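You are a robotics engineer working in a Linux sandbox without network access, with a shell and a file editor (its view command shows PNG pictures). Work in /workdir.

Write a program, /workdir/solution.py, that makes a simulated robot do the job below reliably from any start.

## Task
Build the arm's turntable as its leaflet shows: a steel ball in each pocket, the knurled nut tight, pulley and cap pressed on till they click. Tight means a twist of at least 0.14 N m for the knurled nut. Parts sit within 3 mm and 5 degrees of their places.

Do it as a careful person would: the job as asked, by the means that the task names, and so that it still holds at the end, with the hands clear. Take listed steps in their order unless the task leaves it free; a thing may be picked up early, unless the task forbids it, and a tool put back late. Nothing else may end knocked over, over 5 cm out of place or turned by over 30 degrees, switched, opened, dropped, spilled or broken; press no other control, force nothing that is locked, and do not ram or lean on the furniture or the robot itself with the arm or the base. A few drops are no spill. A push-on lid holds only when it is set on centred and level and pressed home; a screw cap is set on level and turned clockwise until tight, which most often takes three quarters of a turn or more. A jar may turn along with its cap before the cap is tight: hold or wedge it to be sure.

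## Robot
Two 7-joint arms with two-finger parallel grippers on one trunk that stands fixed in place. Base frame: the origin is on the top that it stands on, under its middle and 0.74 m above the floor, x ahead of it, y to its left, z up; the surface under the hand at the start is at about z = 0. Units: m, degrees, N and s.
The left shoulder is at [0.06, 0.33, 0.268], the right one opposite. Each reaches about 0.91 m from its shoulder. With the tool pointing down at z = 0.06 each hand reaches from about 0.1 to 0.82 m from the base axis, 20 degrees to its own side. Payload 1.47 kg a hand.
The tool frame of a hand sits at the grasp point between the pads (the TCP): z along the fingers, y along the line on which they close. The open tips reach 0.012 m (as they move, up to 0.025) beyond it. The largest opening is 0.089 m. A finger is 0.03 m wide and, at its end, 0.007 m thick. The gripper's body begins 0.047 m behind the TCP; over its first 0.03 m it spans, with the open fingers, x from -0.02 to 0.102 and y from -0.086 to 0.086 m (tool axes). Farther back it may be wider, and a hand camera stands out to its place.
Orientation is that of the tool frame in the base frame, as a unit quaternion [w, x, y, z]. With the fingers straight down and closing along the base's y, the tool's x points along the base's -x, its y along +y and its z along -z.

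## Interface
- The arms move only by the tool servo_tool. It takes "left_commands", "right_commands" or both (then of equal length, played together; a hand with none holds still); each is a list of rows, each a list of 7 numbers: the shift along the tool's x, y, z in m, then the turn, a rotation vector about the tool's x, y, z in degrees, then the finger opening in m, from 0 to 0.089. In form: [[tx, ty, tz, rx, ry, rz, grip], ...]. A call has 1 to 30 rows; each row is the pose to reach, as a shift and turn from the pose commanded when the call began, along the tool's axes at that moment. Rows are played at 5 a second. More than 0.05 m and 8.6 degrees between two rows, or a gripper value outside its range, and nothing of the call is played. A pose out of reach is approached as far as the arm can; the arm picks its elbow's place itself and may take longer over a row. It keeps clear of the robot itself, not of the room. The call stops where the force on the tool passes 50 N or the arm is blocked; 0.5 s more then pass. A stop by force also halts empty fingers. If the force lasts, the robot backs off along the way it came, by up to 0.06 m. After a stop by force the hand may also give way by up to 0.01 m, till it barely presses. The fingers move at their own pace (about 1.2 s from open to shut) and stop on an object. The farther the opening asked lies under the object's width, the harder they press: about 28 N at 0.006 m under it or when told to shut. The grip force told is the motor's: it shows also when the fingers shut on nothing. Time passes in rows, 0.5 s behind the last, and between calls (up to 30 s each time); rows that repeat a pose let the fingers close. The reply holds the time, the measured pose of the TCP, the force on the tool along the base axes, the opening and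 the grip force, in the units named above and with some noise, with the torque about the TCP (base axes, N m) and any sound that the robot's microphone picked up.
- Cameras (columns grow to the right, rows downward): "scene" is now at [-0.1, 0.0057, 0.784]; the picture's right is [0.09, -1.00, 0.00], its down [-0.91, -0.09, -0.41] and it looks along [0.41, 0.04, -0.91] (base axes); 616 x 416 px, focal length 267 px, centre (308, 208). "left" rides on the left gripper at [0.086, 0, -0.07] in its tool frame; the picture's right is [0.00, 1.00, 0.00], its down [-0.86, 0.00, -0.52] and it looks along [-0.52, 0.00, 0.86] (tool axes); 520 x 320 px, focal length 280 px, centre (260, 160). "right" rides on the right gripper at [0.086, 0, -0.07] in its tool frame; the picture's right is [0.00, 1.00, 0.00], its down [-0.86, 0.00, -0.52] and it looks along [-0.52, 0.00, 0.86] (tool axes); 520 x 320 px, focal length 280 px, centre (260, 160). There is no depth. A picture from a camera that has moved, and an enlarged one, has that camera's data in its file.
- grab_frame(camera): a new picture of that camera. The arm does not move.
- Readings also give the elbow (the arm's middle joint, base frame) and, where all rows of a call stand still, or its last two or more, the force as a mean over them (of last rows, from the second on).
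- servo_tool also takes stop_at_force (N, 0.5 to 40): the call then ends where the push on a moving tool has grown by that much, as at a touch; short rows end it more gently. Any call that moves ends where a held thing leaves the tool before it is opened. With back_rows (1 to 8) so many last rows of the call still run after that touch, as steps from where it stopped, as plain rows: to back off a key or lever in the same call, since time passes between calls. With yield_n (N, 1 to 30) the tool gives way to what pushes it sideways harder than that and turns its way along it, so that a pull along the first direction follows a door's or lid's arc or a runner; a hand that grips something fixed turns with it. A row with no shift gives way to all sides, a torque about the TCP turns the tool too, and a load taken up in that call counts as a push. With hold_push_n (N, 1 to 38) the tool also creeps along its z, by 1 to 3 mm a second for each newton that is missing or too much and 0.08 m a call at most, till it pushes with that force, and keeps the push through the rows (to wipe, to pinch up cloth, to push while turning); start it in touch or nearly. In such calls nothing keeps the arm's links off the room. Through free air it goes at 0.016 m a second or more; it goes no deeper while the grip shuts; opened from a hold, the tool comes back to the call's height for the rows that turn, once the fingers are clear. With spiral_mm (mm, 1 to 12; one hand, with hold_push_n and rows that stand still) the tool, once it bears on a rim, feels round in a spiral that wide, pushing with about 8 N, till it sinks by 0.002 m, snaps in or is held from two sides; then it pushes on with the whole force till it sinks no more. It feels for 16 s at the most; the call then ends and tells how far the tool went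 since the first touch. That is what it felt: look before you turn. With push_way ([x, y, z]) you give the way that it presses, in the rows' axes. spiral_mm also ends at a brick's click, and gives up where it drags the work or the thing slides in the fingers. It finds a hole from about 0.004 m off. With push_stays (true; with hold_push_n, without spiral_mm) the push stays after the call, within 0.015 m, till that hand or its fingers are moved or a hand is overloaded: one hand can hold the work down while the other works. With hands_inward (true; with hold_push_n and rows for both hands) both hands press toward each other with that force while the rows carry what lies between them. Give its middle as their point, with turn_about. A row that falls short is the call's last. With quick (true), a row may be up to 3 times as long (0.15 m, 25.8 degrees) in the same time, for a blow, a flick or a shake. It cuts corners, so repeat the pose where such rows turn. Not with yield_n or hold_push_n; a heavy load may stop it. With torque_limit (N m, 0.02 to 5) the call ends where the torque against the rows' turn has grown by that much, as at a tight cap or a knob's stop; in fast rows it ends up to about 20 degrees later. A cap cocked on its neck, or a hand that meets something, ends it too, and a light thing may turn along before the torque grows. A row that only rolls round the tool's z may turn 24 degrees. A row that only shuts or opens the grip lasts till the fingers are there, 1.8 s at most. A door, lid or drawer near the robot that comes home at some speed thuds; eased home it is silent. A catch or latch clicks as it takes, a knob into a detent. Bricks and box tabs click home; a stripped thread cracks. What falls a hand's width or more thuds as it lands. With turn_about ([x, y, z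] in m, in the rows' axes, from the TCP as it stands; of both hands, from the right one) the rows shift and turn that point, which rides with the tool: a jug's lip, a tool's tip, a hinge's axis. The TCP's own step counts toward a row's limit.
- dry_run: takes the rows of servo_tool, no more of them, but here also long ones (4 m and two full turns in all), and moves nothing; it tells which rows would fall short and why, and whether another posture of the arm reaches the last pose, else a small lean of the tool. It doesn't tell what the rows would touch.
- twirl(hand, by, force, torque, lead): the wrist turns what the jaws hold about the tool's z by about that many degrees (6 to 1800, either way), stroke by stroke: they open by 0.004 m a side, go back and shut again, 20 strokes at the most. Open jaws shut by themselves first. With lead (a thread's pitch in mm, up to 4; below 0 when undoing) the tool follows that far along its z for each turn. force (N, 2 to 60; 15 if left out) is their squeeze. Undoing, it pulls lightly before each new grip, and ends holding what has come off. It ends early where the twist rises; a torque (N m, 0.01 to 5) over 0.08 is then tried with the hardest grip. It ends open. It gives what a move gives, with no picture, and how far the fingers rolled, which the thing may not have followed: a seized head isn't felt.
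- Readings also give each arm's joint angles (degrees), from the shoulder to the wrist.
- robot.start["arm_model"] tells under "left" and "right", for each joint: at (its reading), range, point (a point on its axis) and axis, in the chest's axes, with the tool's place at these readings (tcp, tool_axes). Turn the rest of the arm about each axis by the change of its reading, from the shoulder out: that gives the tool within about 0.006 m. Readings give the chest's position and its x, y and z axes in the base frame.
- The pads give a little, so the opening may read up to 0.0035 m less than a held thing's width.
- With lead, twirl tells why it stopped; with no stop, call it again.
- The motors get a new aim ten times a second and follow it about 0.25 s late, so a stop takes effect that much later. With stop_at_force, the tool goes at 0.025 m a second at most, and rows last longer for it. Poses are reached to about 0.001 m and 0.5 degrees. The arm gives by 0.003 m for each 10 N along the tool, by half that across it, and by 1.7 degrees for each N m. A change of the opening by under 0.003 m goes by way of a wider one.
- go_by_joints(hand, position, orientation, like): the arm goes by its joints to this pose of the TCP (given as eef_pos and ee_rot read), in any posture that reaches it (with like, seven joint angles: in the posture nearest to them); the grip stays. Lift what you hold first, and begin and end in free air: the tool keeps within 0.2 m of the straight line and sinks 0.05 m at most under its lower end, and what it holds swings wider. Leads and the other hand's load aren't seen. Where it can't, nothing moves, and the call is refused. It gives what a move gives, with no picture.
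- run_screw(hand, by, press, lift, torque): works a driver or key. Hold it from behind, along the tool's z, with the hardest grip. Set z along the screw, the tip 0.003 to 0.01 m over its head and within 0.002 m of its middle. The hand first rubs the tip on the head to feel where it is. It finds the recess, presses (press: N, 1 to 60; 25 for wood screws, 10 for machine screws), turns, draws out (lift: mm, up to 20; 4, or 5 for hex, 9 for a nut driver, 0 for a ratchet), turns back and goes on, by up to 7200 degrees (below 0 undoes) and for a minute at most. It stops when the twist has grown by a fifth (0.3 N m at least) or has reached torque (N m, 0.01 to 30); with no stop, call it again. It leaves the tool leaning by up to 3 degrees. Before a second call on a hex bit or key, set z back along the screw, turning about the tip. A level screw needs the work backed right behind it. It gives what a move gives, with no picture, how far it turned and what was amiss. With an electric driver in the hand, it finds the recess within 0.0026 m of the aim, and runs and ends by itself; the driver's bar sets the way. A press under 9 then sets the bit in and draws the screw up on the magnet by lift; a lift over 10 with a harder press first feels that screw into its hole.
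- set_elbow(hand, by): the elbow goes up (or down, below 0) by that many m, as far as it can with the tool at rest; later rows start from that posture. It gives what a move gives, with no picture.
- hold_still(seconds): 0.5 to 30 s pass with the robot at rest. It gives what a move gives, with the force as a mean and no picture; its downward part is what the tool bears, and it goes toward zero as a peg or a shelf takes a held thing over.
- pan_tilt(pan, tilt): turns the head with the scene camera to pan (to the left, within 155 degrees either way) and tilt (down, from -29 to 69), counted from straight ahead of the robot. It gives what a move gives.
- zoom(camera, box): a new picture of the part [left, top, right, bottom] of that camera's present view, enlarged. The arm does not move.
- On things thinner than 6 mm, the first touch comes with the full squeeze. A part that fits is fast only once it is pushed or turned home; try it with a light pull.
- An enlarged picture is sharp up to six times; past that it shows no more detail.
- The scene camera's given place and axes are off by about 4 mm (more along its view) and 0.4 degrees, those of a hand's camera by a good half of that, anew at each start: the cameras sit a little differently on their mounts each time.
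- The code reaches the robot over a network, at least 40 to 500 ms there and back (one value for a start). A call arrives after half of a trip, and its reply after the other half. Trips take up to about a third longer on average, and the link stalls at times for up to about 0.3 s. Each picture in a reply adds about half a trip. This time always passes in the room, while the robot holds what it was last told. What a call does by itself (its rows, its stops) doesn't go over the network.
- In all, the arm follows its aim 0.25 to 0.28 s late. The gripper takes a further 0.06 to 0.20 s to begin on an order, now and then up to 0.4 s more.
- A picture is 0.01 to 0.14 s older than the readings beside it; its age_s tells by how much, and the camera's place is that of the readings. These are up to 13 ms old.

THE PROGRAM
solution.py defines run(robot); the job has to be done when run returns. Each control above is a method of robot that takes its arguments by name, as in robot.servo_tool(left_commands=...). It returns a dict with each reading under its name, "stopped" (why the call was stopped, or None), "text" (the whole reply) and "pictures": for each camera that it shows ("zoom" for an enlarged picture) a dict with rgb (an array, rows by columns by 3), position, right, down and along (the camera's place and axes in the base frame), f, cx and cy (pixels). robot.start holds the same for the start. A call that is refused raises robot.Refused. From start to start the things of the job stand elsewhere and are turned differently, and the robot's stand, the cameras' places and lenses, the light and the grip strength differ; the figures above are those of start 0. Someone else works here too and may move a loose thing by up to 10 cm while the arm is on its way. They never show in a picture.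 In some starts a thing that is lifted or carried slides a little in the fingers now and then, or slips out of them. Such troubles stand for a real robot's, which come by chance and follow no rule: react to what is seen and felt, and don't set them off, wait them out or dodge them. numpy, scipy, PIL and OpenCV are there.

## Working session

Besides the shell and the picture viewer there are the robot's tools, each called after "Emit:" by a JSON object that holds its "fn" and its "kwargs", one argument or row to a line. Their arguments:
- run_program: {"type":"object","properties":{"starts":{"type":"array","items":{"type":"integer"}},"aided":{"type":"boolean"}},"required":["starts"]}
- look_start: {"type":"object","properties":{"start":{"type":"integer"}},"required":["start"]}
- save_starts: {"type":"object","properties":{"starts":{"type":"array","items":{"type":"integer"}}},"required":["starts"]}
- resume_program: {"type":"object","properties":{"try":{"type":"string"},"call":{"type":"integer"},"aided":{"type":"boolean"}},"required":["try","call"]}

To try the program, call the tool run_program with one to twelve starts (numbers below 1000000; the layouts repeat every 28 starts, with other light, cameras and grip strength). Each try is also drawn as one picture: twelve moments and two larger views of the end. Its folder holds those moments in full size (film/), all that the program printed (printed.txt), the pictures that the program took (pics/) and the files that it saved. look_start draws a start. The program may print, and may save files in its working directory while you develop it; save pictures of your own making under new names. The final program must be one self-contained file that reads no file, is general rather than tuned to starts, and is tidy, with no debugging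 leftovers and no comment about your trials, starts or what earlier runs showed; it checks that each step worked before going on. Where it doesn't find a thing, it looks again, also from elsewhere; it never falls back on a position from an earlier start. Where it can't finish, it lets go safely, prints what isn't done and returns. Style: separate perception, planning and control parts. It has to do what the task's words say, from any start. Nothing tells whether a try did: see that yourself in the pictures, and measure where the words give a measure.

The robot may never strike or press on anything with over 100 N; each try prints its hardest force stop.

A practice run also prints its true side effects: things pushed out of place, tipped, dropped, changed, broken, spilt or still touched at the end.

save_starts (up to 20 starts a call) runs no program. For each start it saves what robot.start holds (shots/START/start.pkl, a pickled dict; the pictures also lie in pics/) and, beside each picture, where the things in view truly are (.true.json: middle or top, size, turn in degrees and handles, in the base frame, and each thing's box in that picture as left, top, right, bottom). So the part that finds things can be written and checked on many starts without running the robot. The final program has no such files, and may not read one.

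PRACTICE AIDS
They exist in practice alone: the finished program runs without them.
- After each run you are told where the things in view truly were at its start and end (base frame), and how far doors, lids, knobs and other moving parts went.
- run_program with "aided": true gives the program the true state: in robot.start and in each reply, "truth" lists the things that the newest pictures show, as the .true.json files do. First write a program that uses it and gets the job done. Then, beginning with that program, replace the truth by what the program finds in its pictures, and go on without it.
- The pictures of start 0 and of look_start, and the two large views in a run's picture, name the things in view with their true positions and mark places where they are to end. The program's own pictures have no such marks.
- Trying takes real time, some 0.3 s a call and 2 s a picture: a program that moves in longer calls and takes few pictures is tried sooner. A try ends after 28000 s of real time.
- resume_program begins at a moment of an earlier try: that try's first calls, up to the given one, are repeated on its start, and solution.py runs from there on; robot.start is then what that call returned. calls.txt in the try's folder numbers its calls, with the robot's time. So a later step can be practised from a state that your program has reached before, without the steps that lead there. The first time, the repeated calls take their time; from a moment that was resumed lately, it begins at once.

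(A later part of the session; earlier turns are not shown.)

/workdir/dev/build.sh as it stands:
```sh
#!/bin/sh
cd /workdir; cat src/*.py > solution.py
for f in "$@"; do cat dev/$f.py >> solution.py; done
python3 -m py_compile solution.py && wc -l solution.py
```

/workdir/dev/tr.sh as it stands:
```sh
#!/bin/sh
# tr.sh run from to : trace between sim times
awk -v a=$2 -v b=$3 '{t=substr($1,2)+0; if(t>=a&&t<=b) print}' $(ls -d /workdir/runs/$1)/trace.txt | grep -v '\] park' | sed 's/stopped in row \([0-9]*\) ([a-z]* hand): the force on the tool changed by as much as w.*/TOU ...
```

```bash
cd /workdir; dev/tr.sh 041_start44 535 590 190 | grep -vE 'go_by|studs| pic ' | head -40; echo; dev/tr.sh 041_start48 560 600 190 | grep -vE 'go_by|studs| pic ' | head -30
```

```text
[535s c313]   servo r 1 {'stop_at_force': 4} [322.5,-19.4,95.8] [-45,0] F [0.5,-0.5,1.8] o 18.9 17.5 
[537s c314]   servo r 1  [322.5,-19.1,94.8] [-45,-0] F [-0.3,0.6,0] o 25.8 0.1 
[538s c315]   servo r 4  [322,-19.4,152.3] [-45,-0] F [-0.5,0.4,0.4] o 25.8 0.1 
[538s c316]   fit spacer at [321.8,-19.6,67] shift [-0,0.2] support 0.77 err[-1.2,0.4,0] z0.067 tilt0
[538s c316]   plan_grasp ('left',[304.5,-192.7,4],(60,0,0,[0,0,23.1],2.4,0))
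[538s c316]   plan_grasp ('right',[304.5,-192.7,4],(270,0,0,[0,0,23.1],2.26,0))
[538s c316] grasp right washer
[538s c316]   plan_grasp ('right',[304.5,-192.7,4],(270,0,0,[0,0,23.1],2.26,0))
[542s c318]   servo r 1  [304.7,-193,139.3] [-90,-0] F [-0.7,0.8,-0.7] o 32.1 0 
[542s c319]   detect [('washer',302,-194,1)]
[542s c319]   fit washer at [302.8,-191.9,4] shift [0.2,0.2] support 0.66 err[-1.2,-0.9,1] z0.003 tilt14
[542s c319]   plan_grasp ('right',[302.8,-191.9,4],(330,0,0,[0,0,23.1],2.4,0.01))
[546s c321]   servo r 4  [303.2,-191.5,69.1] [-30,-0] F [-0.3,0.2,0.5] o 32.1 0 
[546s c322]   fit washer at [304.3,-192,4] shift [1.6,-0.2] support 0.65 err[0.3,-1,1] z0.003 tilt14
[546s c322]   triangulate [302.8,-191,6.6] err[-1.2,0,3.6] z0.003 tilt14
[546s c322]   plan_grasp ('right',[302.9,-191.2,6.6],(330,0,0,[0,0,23.1],2.18,0))
[548s c323]   servo r 2  [304.4,-190.7,71.5] [-30,-0] F [0.2,0.1,-0.6] o 32.1 0 
[548s c324]   fit washer at [302.9,-191,6.6] shift [0.1,0.2] support 0.57 err[-1.1,0,3.6] z0.003 tilt14
[548s c324]   triangulate [302.8,-191,6.7] err[-1.2,0,3.7] z0.003 tilt14
[554s c326]   servo r 21 {'stop_at_force': 3} [304,-189.8,32.8] [-30,-0] F [0.2,-0.3,0.8] o 32.1 0.3 TOUCH row 21
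[555s c327]   servo r 1  [304.2,-190.9,34.1] [-30,-0] F [-0.8,-1.4,3.5] o 20 3.1 
[555s c327] PRINT washer: the fingers did not close on it
[555s c327] clear_hands
[556s c328]   servo r 1  [304.3,-191,33.2] [-30,-0] F [0.5,0.5,1.1] o 27.1 0.1 
[558s c330]   servo r 3  [302.7,-192.4,83.9] [-30,0] F [-0.4,0.7,0.1] o 27.1 0.1 
[558s c330] look_over washer 
[559s c332]   servo r 3  [302.6,-193.9,135.5] [-30,0] F [1.1,0.3,-0.7] o 27.1 0.1 
[573s c342]   RECOGNISE washer 5 pics to 88 0.04 ([305,-188,8],'tilt',9,'score',1.53,'stray') TRUE ([306,-188,9],12)
[573s c342] put_right washer
[573s c342]   plan_grasp ('left',[304.9,-188.2,6.3],(180,0,0,[0,0,23.1],2.39,0.02))
[573s c342]   plan_grasp ('right',[304.9,-188.2,6.3],(0,0,0,[0,0,23.1],2.37,0.02))
[573s c342] grasp left washer
[582s c343]   plan_grasp ('left',[304.9,-188.2,6.3],(180,0,0,[0,0,23.1],2.39,0.02))
[589s c346]   servo l 1  [325.6,-191.7,139.9] [-180,9] F [-0.7,-0.9,0.9] o 32.5 0 
[589s c346]   plan_grasp ('left',[304.9,-188.2,6.3],(180,0,0,[0,0,23.1],2.07,0.02))

[561s c334]   servo l 1  [349.5,-179.9,138.7] [150,0] F [0.3,-0.4,0.3] o 32.1 0.2 
[561s c335]   detect [('washer',343,-179,0.99)]
[561s c335]   fit washer at [345.7,-180.8,4] shift [0.8,-0.8] support 0.67 err[-0.3,-0.8,1] z0.003 tilt13
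[561s c335]   plan_grasp ('left',[345.7,-180.8,4],(135,0,0,[0,0,23.1],2.11,0.12))
[564s c337]   servo l 4  [344.6,-180.8,67.8] [135,0] F [0,0.8,-0.2] o 32.1 0.1 
[564s c338]   fit washer at [345.6,-179.7,4] shift [-0.1,1.1] support 0.7 err[-0.4,0.3,1] z0.003 tilt13
[564s c338]   triangulate [347.4,-181.6,8] err[1.4,-1.6,5] z0.003 tilt13
[564s c338]   plan_grasp ('left',[347.5,-181.6,8],(150,0,0,[0,0,23.1],2.05,0))
[566s c340]   servo l 3  [344.7,-180.3,132.8] [135,0] F [-0.3,-1.5,-1.4] o 32.1 0 
[568s c342]   servo l 4  [347.7,-181.4,72.2] [150,-0] F [0.2,0.2,-0.2] o 32.1 0.1 
[568s c343]   fit washer at [347.5,-181.2,8] shift [0,0.4] support 0.73 err[1.5,-1.2,5] z0.003 tilt13
[568s c343]   triangulate [347.3,-181.4,7.8] err[1.3,-1.4,4.8] z0.003 tilt13
[574s c345]   servo l 21 {'stop_at_force': 3} [346.2,-180.8,32.7] [150,-0] F [-0.7,-0.4,0.5] o 31.5 0.2 TOUCH row 21
[575s c346]   servo l 1  [346,-181.3,34] [150,-0] F [-0.3,-1.7,2.5] o 19.1 0.9 
[575s c346] PRINT washer: the fingers did not close on it
[575s c346] clear_hands
[576s c347]   servo l 1  [345.8,-180.1,33.1] [150,-0] F [0.2,1.3,1.8] o 26 0 
[578s c349]   servo l 3  [344.9,-179.5,83.3] [150,-0] F [0,0.6,-0.3] o 26.3 0 
[578s c349] look_over washer 
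[579s c351]   servo l 3  [345.6,-178.5,134.7] [150,-0] F [-0.6,-1.2,0.1] o 26.3 0 
[595s c363]   RECOGNISE washer 5 pics to 92 0.04 ([347,-180,8],'tilt',15,'score',1.56,'stray') TRUE ([347,-179,9],13)
[595s c363] put_right washer
[595s c363]   plan_grasp ('left',[346.8,-180,6.2],(105,12,0,[13.6,0,23.2],3.24,0))
[595s c363]   plan_grasp ('right',[346.8,-180,6.2],(285,-12,0,[-13.6,0,23.2],3.07,0))
[595s c363] grasp right washer
[595s c363]   plan_grasp ('right',[346.8,-180,6.2],(285,-12,0,[-13.6,0,23.2],3.07,0))
```

View /workdir/runs/041_start47/film.png

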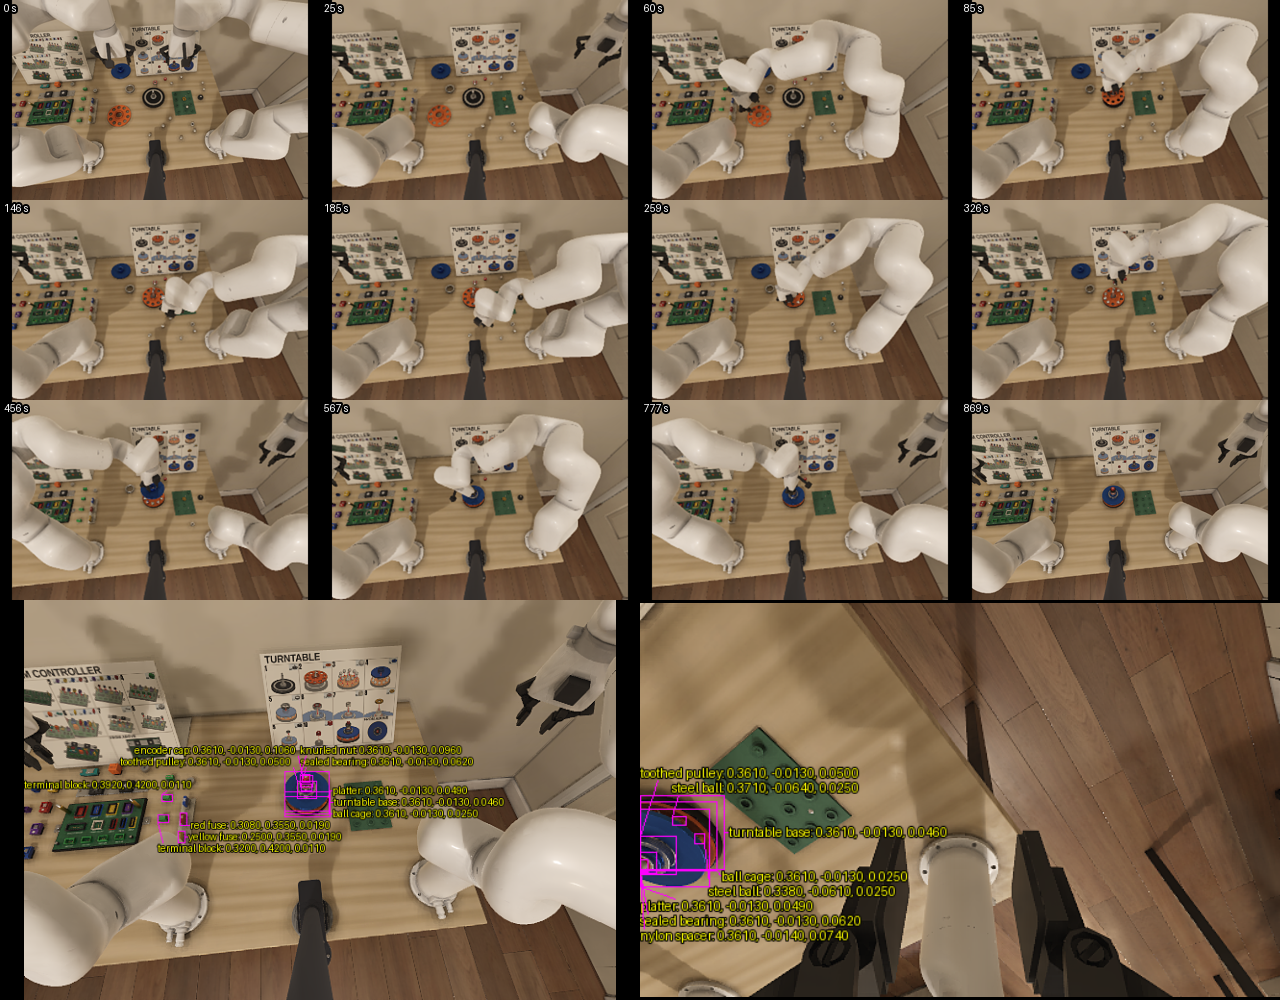

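```bash
cd /workdir; cat src/30_perception.py
```

```text
# ---------------------------------------------------------------- perception

GREY_FROM_WOOD = np.array([-0.10, 0.19])   # step in (log R/G, log B/G) from the table's wood to neutral grey
HUES = {'red': (-27, 16, 0.25), 'orange': (-55, -28, 0.38), 'yellow': (-90, -58, 0.38),
        'blue': (110, 155, 0.38), 'green': (185, 235, 0.13)}   # range of hue, least strength


def log_colour(rgb):
    return np.log(rgb.astype(np.float32) + 6)


def chroma(logs):
    return logs[..., ::2] - logs[..., 1:2]


def commonest_chroma(rgb):
    """The tint of the table, in a picture that is mostly of the table."""
    logs = log_colour(cv2.blur(rgb, (5, 5))[::3, ::3]).reshape(-1, 3)
    tints = chroma(logs)
    tints = tints[(logs[:, 1] > np.log(70)) & (tints[:, 0] - tints[:, 1] > 0.36)]
    centre = np.median(tints, 0)
    for width in (0.15, 0.08, 0.04, 0.04):
        centre = np.average(tints, 0, 1e-9 + np.exp(-0.5 * (norm(tints - centre) / width) ** 2))
    return centre


def colour_maps(rgb, wood):
    """For each colour name, how far each pixel is of that colour (0 to 1); also its 'light', 'warmth' and 'edge'."""
    logs = log_colour(cv2.GaussianBlur(rgb, (0, 0), 0.7))
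    tint = chroma(logs) - (wood + GREY_FROM_WOOD).astype(np.float32)
    strength, hue = norm(tint), np.degrees(np.arctan2(tint[..., 1], tint[..., 0]))
    greyness = 1 + tint @ GREY_FROM_WOOD / (GREY_FROM_WOOD @ GREY_FROM_WOOD)
    maps = {}
    for name, (low, high, least) in HUES.items():
        beside = abs((hue - (low + high) / 2 + 180) % 360 - 180) - (high - low) / 2
        maps[name] = ramp(beside, 4, -4) * ramp(strength, least, 1.45 * least)
    woody = ramp(norm(tint + GREY_FROM_WOOD), 0.15, 0.1)
    lit = logs[..., 1][woody > 0.9]
    maps['light'] = logs[..., 1] - (np.percentile(lit, 60) if lit.size > 0.05 * woody.size else np.log(150))
    maps['dark'] = ramp(maps['light'], -0.55, -0.8) * ramp(strength, 0.4, 0.28)
    maps['pale'] = ramp(maps['light'], -0.75, -0.5) * ramp(greyness, 0.42, 0.66) * ramp(strength, 0.24, 0.16)
    maps['wood'] = woody * ramp(maps['light'], -1.1, -0.8)
    maps['table'] = np.maximum(maps['wood'], maps['green'])
    maps['warmth'] = tint[..., 0] - tint[..., 1]
    slope = np.hypot(*np.gradient(maps['light']))
    maps['edge'] = slope / (slope + 0.02) - cv2.GaussianBlur(slope / (slope + 0.02), (0, 0), 3)
    return {name: values.astype(np.float32) for name, values in maps.items()}


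class View:
    """A picture, the pose that it was taken from, and the pixels that the robot does not hide."""

    def __init__(self, picture, wood):
        self.rgb = np.ascontiguousarray(picture['rgb'], np.uint8)
        self.focal, self.centre = picture['f'], np.array([picture['cx'], picture['cy']]) - 0.5
        axes = np.array([picture['right'], picture['down'], picture['along']]).T
        self.told = self.pose = Pose(np.array(picture['position']), from_rotvec(to_rotvec(axes)))
        self.clear = np.ones(self.rgb.shape[:2], np.float32)
        self.logs = cv2.GaussianBlur(log_colour(self.rgb), (0, 0), 0.8)
        self.colours = colour_maps(self.rgb, wood)

    def project(self, points, pose=None):
        local = (pose or self.pose).local(points)
        return self.centre + self.focal * local[..., :2] / np.maximum(local[..., 2:], 1e-3)

    def pixel_size(self, point):
        return self.pose.local(point)[2] / self.focal

    def without(self, solids):
        """This view with convex solids masked out, each given by its corner points."""
        view = copy(self)
        view.clear = self.clear.copy()
        for corners in solids:
            ahead = corners[self.pose.local(corners)[:, 2] > 0.01]
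            if len(ahead):
                cv2.fillConvexPoly(view.clear, cv2.convexHull(self.project(ahead).astype(np.int32)), 0.0)
        return view

    def against_anything(self, part):
        """This view with all that lacks a part's main colour counted as the table."""
        view = copy(self)
        view.colours = {**self.colours, 'table': 1 - self.colours[part.colour]}
        return view

    @staticmethod
    def sample(image, pixels):
        """Values of an image at pixels (rows, columns, 2); 0 outside it."""
        return cv2.remap(image, pixels.astype(np.float32), None, cv2.INTER_LINEAR)

    def sees(self, points):
        return self.sample(self.clear, self.project(np.reshape(points, (1, -1, 3))))[0] > 0.99

    def colour_map(self, colour):
        return 1 - self.colours[colour[4:]] if colour.startswith('not ') else self.colours[colour]

    def mean(self, colour, points):
        """The mean of a colour map over those of the points that show."""
        pixels = self.project(np.reshape(points, (1, -1, 3)))
        clear = self.sample(self.clear, pixels)
        return float(np.sum(self.sample(self.colour_map(colour), pixels) * clear) / max(clear.sum(), 1))


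@dataclass(eq=False)
class Thing:
    """A part found lying somewhere, and what has been tried on it."""
    part: Part
    foot: np.ndarray
    score: float = 1.0
    axis: np.ndarray = field(default_factory=UP.copy)
    stray: bool = False      # it has fallen, and does not stand upright on the table
    examined: bool = False   # it is known how it lies
    doubts: int = 0
    tried_yaws: list = field(default_factory=list)
    tried_arms: list = field(default_factory=list)

    @property
    def belief(self):
        return self.score - 0.12 * self.doubts

    @property
    def middle(self):
        return self.foot + self.part.height / 2 * self.axis


class Overhead:
    """A square grid over the table on which a view is seen as from straight above."""

    def __init__(self, view, centre, half, step=None):
        self.view = view
        self.step = step or max(0.001, 0.8 * view.pixel_size(centre), half / 250)
        ticks = np.arange(-half, half, self.step)
        self.points = centre + np.stack(np.meshgrid(ticks, ticks, [0.0], indexing='ij'), -1)[:, :, 0]
        self.pixels, self.sight = {}, view.pose.position - centre

    def image(self, source, height):
        if height not in self.pixels:
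            self.pixels[height] = self.view.project(self.points + height * UP)
        return self.view.sample(source, self.pixels[height])

    def ring_mean(self, colour, ring, wall=0.0):
        """The mean of a colour map over a ring round each grid point, and the share of the ring that shows.

        In a slanting view the ring is drawn out, to stay clear of a wall of the given height within it.
        """
        inner, outer, height = mm(*ring)
        stretch = wall * np.clip(norm(self.sight[:2]) / self.sight[2] - 0.5, 0, 1) / self.step
        reach, way = int(outer / self.step + stretch) + 1, unit(self.sight[:2])
        offsets = np.dstack(np.mgrid[-reach:reach + 1, -reach:reach + 1])
        radii = norm(offsets - np.clip(offsets @ way, -stretch, stretch)[..., None] * way)
        kernel = ramp(radii - inner / self.step, -0.5, 0.5) * ramp(outer / self.step - radii, -0.5, 0.5)
        kernel = (kernel / kernel.sum()).astype(np.float32)
        total, seen = (cv2.filter2D(self.image(image, height), -1, kernel, borderType=cv2.BORDER_CONSTANT)
                       for image in (self.view.colour_map(colour) * self.view.clear, self.view.clear))
        return total / np.maximum(seen, 0.05), seen

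    def likeness(self, part):
        """How much each grid point looks like the foot of a part (0 to 1)."""
        score = 1.0
        for colour, ring in part.patches:
            inner, _, height = mm(*ring)
            mean, shown = self.ring_mean(colour, ring, (part.body[0, 1] - height) * (inner > part.radius))
            plenty = ramp(mean, 0.55, 0.9) if colour.startswith('not ') else ramp(mean, 0.35, 0.75)
            score = score * (0.8 * plenty + 0.2 * np.clip(mean, 0, 1)) * ramp(shown, 0.4, 0.85 - 4 * part.radius)
        if part.contrast:
            lighter, darker, by = part.contrast
            excess = self.ring_mean('light', lighter)[0] - self.ring_mean('light', darker)[0] - by
            score = score * (0.9 * ramp(excess, -0.12, 0.05) + 0.1 * ramp(excess, 0, 0.6))
        return score.astype(np.float32)

    def peaks(self, part, score, least, spacing):
        """Things at the grid points whose score is the highest within a spacing, the best first."""
        smooth = cv2.GaussianBlur(score, (0, 0), max(0.6, min(spacing / 9, 0.001) / self.step))
        highest = ndimage.maximum_filter(smooth, 2 * int(spacing / self.step) + 1)
        things = [Thing(part, self.points[i, j].copy(), float(score[i, j]))
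                  for i, j in np.argwhere((smooth >= highest) & (score > least))]
        return sorted(things, key=lambda thing: -thing.score)

    def lumpiness(self, part):
        """How much more of a part's colour there is at each grid point than round it, however the part may lie."""
        radius, _ = 1000 * part.body[0]
        (inside, shown), (outside, _) = (self.ring_mean(part.colour, (radius * inner, radius * outer, 0))
                                         for inner, outer in ((0, 1), (1.3, 1.7)))
        return ((inside - outside) * ramp(shown, 0.2, 0.6)).astype(np.float32)


def detect(view, centre, half, parts):
    """The parts that a view shows standing in a square round centre, at its height."""
    overhead, things = Overhead(view, centre, half + max(part.radius for part in parts) + 0.01), []
    peaks = [peak for part in parts for peak in overhead.peaks(part, overhead.likeness(part), 0.55, part.radius)]
    for peak in sorted(peaks, key=lambda thing: -thing.score - 10 * thing.part.radius):
        if all(apart(peak.foot, other.foot) > 0.75 * (peak.part.radius + other.part.radius) for other in things):
            things.append(peak)
    return [thing for thing in things if np.all(abs(thing.foot - centre) <= half)]


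def detect_at_any_height(views, centre, part):
    """The places near a centre, at whatever height, where several views agree on a part; the likeliest first."""
    views, step = [view.against_anything(part) for view in views], max(0.001, part.radius / 25)
    heights, scores = np.arange(-0.008, 0.11, 0.004), []
    for height in heights:
        overheads = [Overhead(view, at_height(centre, height), 0.09 + 2 * part.radius, step) for view in views]
        scores.append(np.mean([overhead.likeness(part) for overhead in overheads], 0))
    scores, things = ndimage.gaussian_filter(np.array(scores), 0.7), []
    peaks = (scores >= ndimage.maximum_filter(scores, (9, 13, 13))) & (scores > 0.45)
    for peak in np.argwhere(peaks):
        low, high = np.maximum(peak - (4, 6, 6), 0), peak + (5, 7, 7)
        around = scores[tuple(map(slice, low, high))]
        level, row, column = low + ndimage.center_of_mass(np.maximum(around - 0.75 * scores[tuple(peak)], 0))
        foot = at_height(overheads[0].points[0, 0], heights[0]) + (step * row, step * column, 0.004 * level)
        things.append(Thing(part, foot, float(scores[tuple(peak)])))
    return sorted(things, key=lambda thing: -thing.score)


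def on_tray(view, thing):
    return view.mean('green', thing.foot + circle(thing.part.radius + 0.006, TRAY_TOP, round_angles(24))) > 0.4


def seen_higher(eye, thing, height):
    """The foot that a thing has if it looks the same from a camera, but stands at another height."""
    sight = eye - thing.foot - thing.part.height * (0.5 if thing.part is BALL else 0.8) * UP
    return thing.foot + (height - thing.foot[2]) * sight / sight[2]


def height_on_tray(part, measured):
    """The likeliest height of a part's foot on the tray: only the washer lies anyhow across its rings."""
    if part is WASHER:
        return float(np.clip(measured, TRAY_TOP, TRAY_RING.height))
    return TRAY_RING.height if measured > TRAY_RING.height and part is not BALL else TRAY_TOP


class Outline:
    """The edges of a part at a guessed pose, and how sharp the picture is across each of their points."""

    def __init__(self, view, part, pose, reach):
        eye = pose.local(view.pose.position)
        if part is BALL:
            pose = self.facing(pose.place([0, 0, part.radius]), view.pose.position, part.radius)
        angles = round_angles(96)
        rings = [(radius, np.where(circle(1, 0, angles) @ eye > radius, near, far)) for radius, far, near in part.edges]
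        self.points, beside = (pose.place(np.concatenate([circle(radius, z, angles + step) for radius, z in rings]))
                               for step in (0, 1e-3))
        self.pixels = view.project(self.points)
        self.across = unit(view.project(beside) - self.pixels)[:, ::-1] * [1, -1]
        self.pixel = view.pixel_size(pose.position)
        self.offsets = np.arange(-int(2.4 * reach / self.pixel) - 12, int(2.4 * reach / self.pixel) + 13) / 2
        lines = self.pixels[:, None] + self.across[:, None] * self.offsets[:, None]
        self.shown = ndimage.minimum_filter1d(view.sample(view.clear, lines), 9, axis=1) > 0.99
        profile = np.atleast_3d(view.sample(0.5 * view.colours[part.hue] if part.hue else view.logs, lines))
        self.change = 2 * norm(ndimage.gaussian_filter1d(profile, 1.5, axis=1, order=1))

    @staticmethod
    def facing(centre, eye, radius):
        """The pose in which a ball's equator is its outline."""
        sight = unit(eye - centre)
        side = unit(np.cross([1.0, 0.0, 0.0], sight))
        return Pose(centre - radius * sight, np.stack([np.cross(side, sight), side, sight], 1))

    def sharpness(self):
        """Edge strength (0 to 1) along each line across the outline, less that of the surroundings."""
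        strength = self.change / (self.change + 0.04)
        narrow, wide = (ndimage.gaussian_filter1d(strength, max(2 * width / self.pixel, least), axis=1)
                        for width, least in ((0.0002, 0.7), (0.001, 6)))
        return (narrow - wide) * self.shown

    def strongest(self):
        """The points that show a clear edge nearby: their places, the edges' pixels, and the ways across."""
        change = self.change * self.shown * np.exp(-0.5 * (self.offsets / 3) ** 2)
        rows, best = np.arange(len(change)), change[:, 1:-1].argmax(1) + 1
        before, peak, after = (self.change[rows, best + k] for k in (-1, 0, 1))
        offset = self.offsets[best] + np.clip((before - after) / (2 * (before - 2 * peak + after) - 1e-9), -1, 1) / 2
        clear = self.shown[rows, best] & (change[rows, best] > 0.5 * np.median(peak))
        return self.points[clear], (self.pixels + self.across * offset[:, None])[clear], self.across[clear]


def fit(view, part, pose, reach):
    """Slide a part's outline sideways onto the picture's edges: the best pose, and its support (0 to about 1)."""
    def gains(points, across, ways):
        return np.stack([dot(view.project(points + 1e-4 * way) - view.project(points), across) / 1e-4 for way in ways])

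    for span in (reach, reach / 2, max(reach / 8, 0.0004)):
        outline = Outline(view, part, pose, max(span, 0.002))
        ticks = np.linspace(-span, span, 31)
        shifts = np.stack(np.meshgrid(ticks, ticks), -1).reshape(-1, 2)
        columns = 2 * (shifts @ gains(outline.points, outline.across, pose.axes.T[:2]) - outline.offsets[0])
        rows = np.broadcast_to(np.arange(len(outline.points)), columns.shape)
        scores = view.sample(outline.sharpness().astype(np.float32), np.stack([columns, rows], -1)).sum(1)
        pose = pose.shifted(pose.axes[:, :2] @ shifts[scores.argmax()])
    shown = outline.shown[:, len(outline.offsets) // 2]
    support = float(4 * scores.max() / max(shown.sum(), 0.4 * len(shown)))
    if part.hue and support > 0.3:
        points, pixels, across = Outline(view, part, pose, 0.001).strongest()
        outward = unit(pose.local(points) * [1, 1, 0]) @ pose.axes.T
        slopes = gains(points, across, [*pose.axes.T[:2], outward]) / 1000
        misses = dot(pixels - view.project(points), across)
        solved = least_squares(lambda x: np.append(x @ slopes - misses, x), np.zeros(3), loss='soft_l1', f_scale=0.5)
        pose = pose.shifted(pose.axes[:, :2] @ solved.x[:2] / 1000)
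    return pose, support


def fit_at_any_distance(view, part, pose):
    """As fit, for a camera whose place is known only roughly."""
    sight = unit(pose.position - view.pose.position)
    fits = [fit(view, part, pose.shifted(depth * sight), 0.014) for depth in np.linspace(-0.015, 0.015, 11)]
    return max(fits, key=lambda result: result[1])


def tray_studs(view, centre, half):
    """The rings and pegs of the tray round a centre, which differ from it by their outlines alone."""
    overhead, studs = Overhead(view, centre, half, 0.0005), []
    for part, least_green in ((TRAY_RING, 0.12), (TRAY_PEG, 0.9)):
        green = overhead.ring_mean('green', (0, 5, 1000 * part.body[0, 1]))[0] > least_green
        score = green * sum(overhead.ring_mean('edge', (radius - 0.3, radius + 0.3, top))[0]
                            for radius, top, _ in 1000 * part.edges)
        for hint in overhead.peaks(part, score, 0.13, 0.006):
            pose, support = fit(view, part, Pose(hint.foot), 0.002)
            if support > part.crisp and all(apart(pose.position, stud.foot) > 0.02 for stud in studs):
                studs.append(Thing(part, pose.position))
    return studs


def height_on_spindle(views, part, centre):
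    """The height at which a part shows on the spindle, or None."""
    heights = np.arange(part.seat, max(BASE.height, part.seat + 0.008) + 0.001, 0.002)
    supports = [np.mean([fit(view, part, Pose(at_height(centre, height)), 0.001)[1] for view in views])
                for height in heights]
    return heights[np.argmax(supports)] if max(supports) > part.crisp * (2 if part.hue else 1) else None


class Silhouette:
    """Compares a view with the widest cylinder of a part in many poses at once, by its edges and its colour."""

    def __init__(self, view, part):
        self.view, self.colour = view, view.colours[part.colour]
        dx, dy = (cv2.Sobel(view.logs, -1, *order, scale=1 / 8) for order in ((1, 0), (0, 1)))
        self.edges = np.dstack([dot(dy, dy) - dot(dx, dx), -2 * dot(dx, dy)])   # their directions, as doubled angles
        self.edges /= (dot(dx, dx) + dot(dy, dy) + 0.001)[..., None]
        radius, end, angles = part.edges[0, 0], part.waist - part.boss, round_angles(20) + np.pi / 20
        rings = [(ring, end, angles) for ring, height, _ in part.edges if height < part.waist + end + 0.001]
        rings.append((radius, -end, angles[:10]))
        sides = np.array(list(product((radius, -radius), [0], (-0.6 * end, 0, 0.6 * end))))
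        self.points = np.vstack([circle(*ring) for ring in rings] + [sides])
        self.steps = np.vstack([circle(ring * np.pi / 10, 0, at + np.pi / 2) for ring, _, at in rings]
                               + [np.tile(0.67 * end * UP, (len(sides), 1))])
        self.face = circle(np.mean(part.patches[0][1][:2]) / 1000, end, angles)
        self.wall, self.wall_area = circle(radius, 0, angles[2:8]), 4 * end / (np.pi * radius) * (part is not BEARING)
        margin = 0.001 + 0.06 * radius
        self.halo = circle(radius + margin, np.repeat([-1, 1], 10) * (end + margin), angles)

    def evidence(self, centres, axes, blur):
        """For the edges, the colour inside and the colour outside: what each pose gains, and the share that shows."""
        view, sight = self.view, unit(self.view.pose.position - centres)
        axes = axes * np.where(dot(axes, sight) < 0, -1, 1)[:, None]
        side = unit(np.cross(sight, axes))
        frames = np.stack([side, np.cross(axes, side), axes], 1)
        sigma = max(0.5, blur / view.pixel_size(centres[0]))
        edges, colour = (cv2.GaussianBlur(image, (0, 0), sigma) for image in (self.edges, self.colour))
        rim, ahead, inside, halo = (view.project(centres[:, None] + points @ frames) for points in (
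            self.points, self.points + 0.01 * self.steps, np.vstack([self.face, self.wall]), self.halo))
        u, v = np.moveaxis(unit(ahead - rim), -1, 0)
        agreement = dot(view.sample(edges, rim), np.stack([u * u - v * v, 2 * u * v], -1)) * np.hypot(1, sigma / 2)
        facing = dot(axes, sight)[:, None] + 1e-6
        areas = np.hstack([area.repeat(len(points), 1) / len(points) for area, points in (
            (facing, self.face), (self.wall_area * np.sqrt(abs(1 - facing ** 2)), self.wall))])
        terms = []
        for values, pixels, weights in ((agreement, rim, norm(ahead - rim)),
                                        (view.sample(colour, inside), inside, areas),
                                        (view.sample(colour, halo), halo, np.ones(halo.shape[:2]))):
            shares = weights * view.sample(view.clear, pixels) / weights.sum(1, keepdims=True)
            terms.append((dot(values, shares), shares.sum(1)))
        return np.moveaxis(terms, 1, 0)


def locate(views, part, near):
    """A part that lies anyhow with its waist near a point; only a high score says that it really is there."""
    silhouettes, random = [Silhouette(view, part) for view in views], np.random.default_rng(0)
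    axes = np.vstack([UP, circle(0.5, 0.87, round_angles(4)), circle(1, 0, round_angles(10)[:5])])
    best = np.hstack([np.tile(near, (len(axes), 1)), axes])[:, None].repeat(5, 1)   # a few poses bred from each axis
    spread = np.repeat([0.002 + 0.15 * part.radius, 0.25], 3)
    for scale in np.geomspace(1, 0.05, 18):
        poses = np.hstack([best, best.repeat(9, 1) + scale * spread * random.normal(size=(len(axes), 45, 6))])
        poses[..., 3:] = unit(poses[..., 3:])
        centres, directions = np.hsplit(poses.reshape(-1, 6), 2)
        gains, shown = np.mean([one.evidence(centres, directions, scale * spread[0] / 2) for one in silhouettes], 0)
        edges, inside, outside = gains / np.maximum(shown, 0.4)
        scores = 0.7 * edges + 0.3 * (inside - outside)
        best = np.take_along_axis(poses, np.argsort(-scores.reshape(len(axes), -1))[:, :5, None], 1)
    winner = scores.argmax()
    axis = top_end(views, part, centres[winner], directions[winner])
    axis = UP * np.sign(axis[2]) if abs(axis[2]) > 0.993 else axis
    score = min(edges[winner] / 0.6, inside[winner] / 0.85 + 2 * max(edges[winner] - 0.65, 0))
    return Thing(part, centres[winner] - part.waist * axis, float(score), axis, stray=True)


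def top_end(views, part, waist, axis):
    """The axis, pointing to the part's top: the post of the nut, the magnet of the cap, else the upper end."""
    def evidence(way):
        top = waist + (part.height - part.waist) * way
        spot = Pose(top, tilting_to(way)).place(circle(0.002, 0, round_angles(8)))
        return sum(ramp(unit(view.pose.position - top) @ way, 0.1, 0.4) * (0.6 - view.mean(part.colour, spot))
                   for view in views if view.sees(spot).all())

    return max((axis, -axis), key=evidence if part in (NUT, CAP) else lambda way: way[2])


def lumps(views, part, centre, half, heights):
    """The points in a box at which the views agree on a lump of a part's colour, the plainest first."""
    step, reach = max(0.002, part.radius / 10), half + 1.7 * part.radius
    levels = [[Overhead(view, at_height(centre, height), reach, step) for view in views] for height in heights]
    scores = np.array([np.mean([overhead.lumpiness(part) for overhead in level], 0) for level in levels])
    scores = ndimage.gaussian_filter(scores, 0.7)
    peaks = np.argwhere((scores >= ndimage.maximum_filter(scores, (7, 11, 11))) & (scores > 0.08))
    points = [levels[level][0].points[i, j] for level, i, j in sorted(peaks, key=lambda peak: -scores[tuple(peak)])]
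    return [point for point in points if np.all(abs(point - centre)[:2] <= half)]


def triangulate(part, sightings, guess):
    """The foot of a part from (camera position, fitted foot) pairs, held weakly to a guessed height."""
    lift = 0.5 * part.height * UP
    matrix, vector = 1e-3 * np.outer(UP, UP), 1e-3 * (guess[2] + lift[2]) * UP
    for eye, foot in sightings:
        sight = unit(foot + lift - eye)
        square = np.eye(3) - np.outer(sight, sight)
        matrix, vector = matrix + square, vector + square @ eye
    return np.linalg.solve(matrix, vector) - lift


def calibrate(views, feet):
    """From views of the base's white ring: the camera's mounting error, the base's foot, and the misfit in pixels."""
    edges = [Outline(view, BASE, Pose(foot), 0.001).strongest() for view, foot in zip(views, feet)]

    def misfits(x):
        error = Pose(x[:3], from_rotvec(x[3:6]))
        return np.concatenate([dot(view.project(points - foot + x[6:], view.told @ error) - pixels, across)
                               for view, foot, (points, pixels, across) in zip(views, feet, edges)])

    def with_priors(x):
        return np.concatenate([misfits(x), x[:3] / 0.003, x[3:6] / 0.006, x[8:] / 0.003])

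    start = np.concatenate([np.zeros(6), np.mean(feet, 0)])
    x = least_squares(with_priors, least_squares(with_priors, start, x_scale=1e-3).x,
                      loss='soft_l1', f_scale=0.5, x_scale=1e-3).x
    return Pose(x[:3], from_rotvec(x[3:6])), x[6:], float(np.median(abs(misfits(x))))


def pocket_angles(view, foot, earlier, filled):
    """The directions of the cage's pockets, each the nearest to an earlier one."""
    offsets = np.linspace(-np.pi, np.pi, 18, endpoint=False) / POCKETS
    heights = np.where(filled, 0.028, 0.0215)
    points = circle(np.linspace(0.045, 0.059, 8)[:, None, None], heights[:, None], earlier[:, None] + offsets)
    pixels = view.project(foot + points.reshape(-1, len(offsets), 3))
    clear, warmth = view.sample(view.clear, pixels) + 1e-9, view.sample(view.colours['warmth'], pixels)
    gap = ramp(warmth / np.percentile(warmth[clear >= clear.mean()], 70), 0.6, 0.3)
    wave = np.sum(clear * (gap - np.average(gap, weights=clear)) * np.exp(1j * POCKETS * offsets))
    return earlier + np.angle(wave) / POCKETS


def holds_ball(view, pocket):
    """Whether a pocket shows a ball, which is lighter than the cage round it; None where the view does not tell."""
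    facing = Outline.facing(pocket + BALL.radius * UP, view.pose.position, BALL.radius)
    face = facing.place(circle(np.array([[0.002], [0.0045], [0.007]]), BALL.radius, round_angles(16)))
    excess = view.mean('light', face) - view.mean('light', pocket + circle(0.0135, CAGE.body[0, 1], round_angles(24)))
    if view.sees(face).mean() < 0.8 or abs(excess) < 0.11:
        return None
    return excess > 0 and view.mean('not orange', face) > 0.5


def backdrop_front(view, rows):
    """For each y, the x at which a leaflet stands; else a limit for the wall, or a near one where that is hidden."""
    xs = np.arange(0.44, 0.85, 0.004)
    pixels = view.project(np.stack(np.meshgrid(xs, rows, [0.0]), -1)[:, :, 0])
    hidden = view.sample(view.clear, pixels) < 0.5
    paper, covered, blue = (view.sample(view.colour_map(colour), pixels) for colour in ('pale', 'not wood', 'blue'))

    def beyond(values, count):
        return ndimage.uniform_filter1d(values, count, axis=1, origin=-(count // 2), mode='nearest')

    begins = (paper > 0.5) & (beyond(np.maximum(covered, hidden), 24) > 0.85) & (beyond(blue, 6) < 0.4) & ~hidden
    feet = xs[begins.argmax(1)][begins[:, xs < 0.62].any(1)]
    wall = 0.18 + (np.median(feet) if len(feet) else 0.5)
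    begins |= (hidden & (xs > wall - 0.15)) | (xs > wall)
    return ndimage.median_filter(ndimage.grey_opening(xs[begins.argmax(1)], 3), 7)
```

```bash
cd /workdir; dev/build.sh; rm -rf dev/src_042; cp -r src dev/src_042; grep -nE 'open\(|truth|pickle|trace|start [0-9]' solution.py; md5sum solution.py
```

```text
2140 solution.py
e9acf4d251de8b4d50ff14eb08a095cf  solution.py
```

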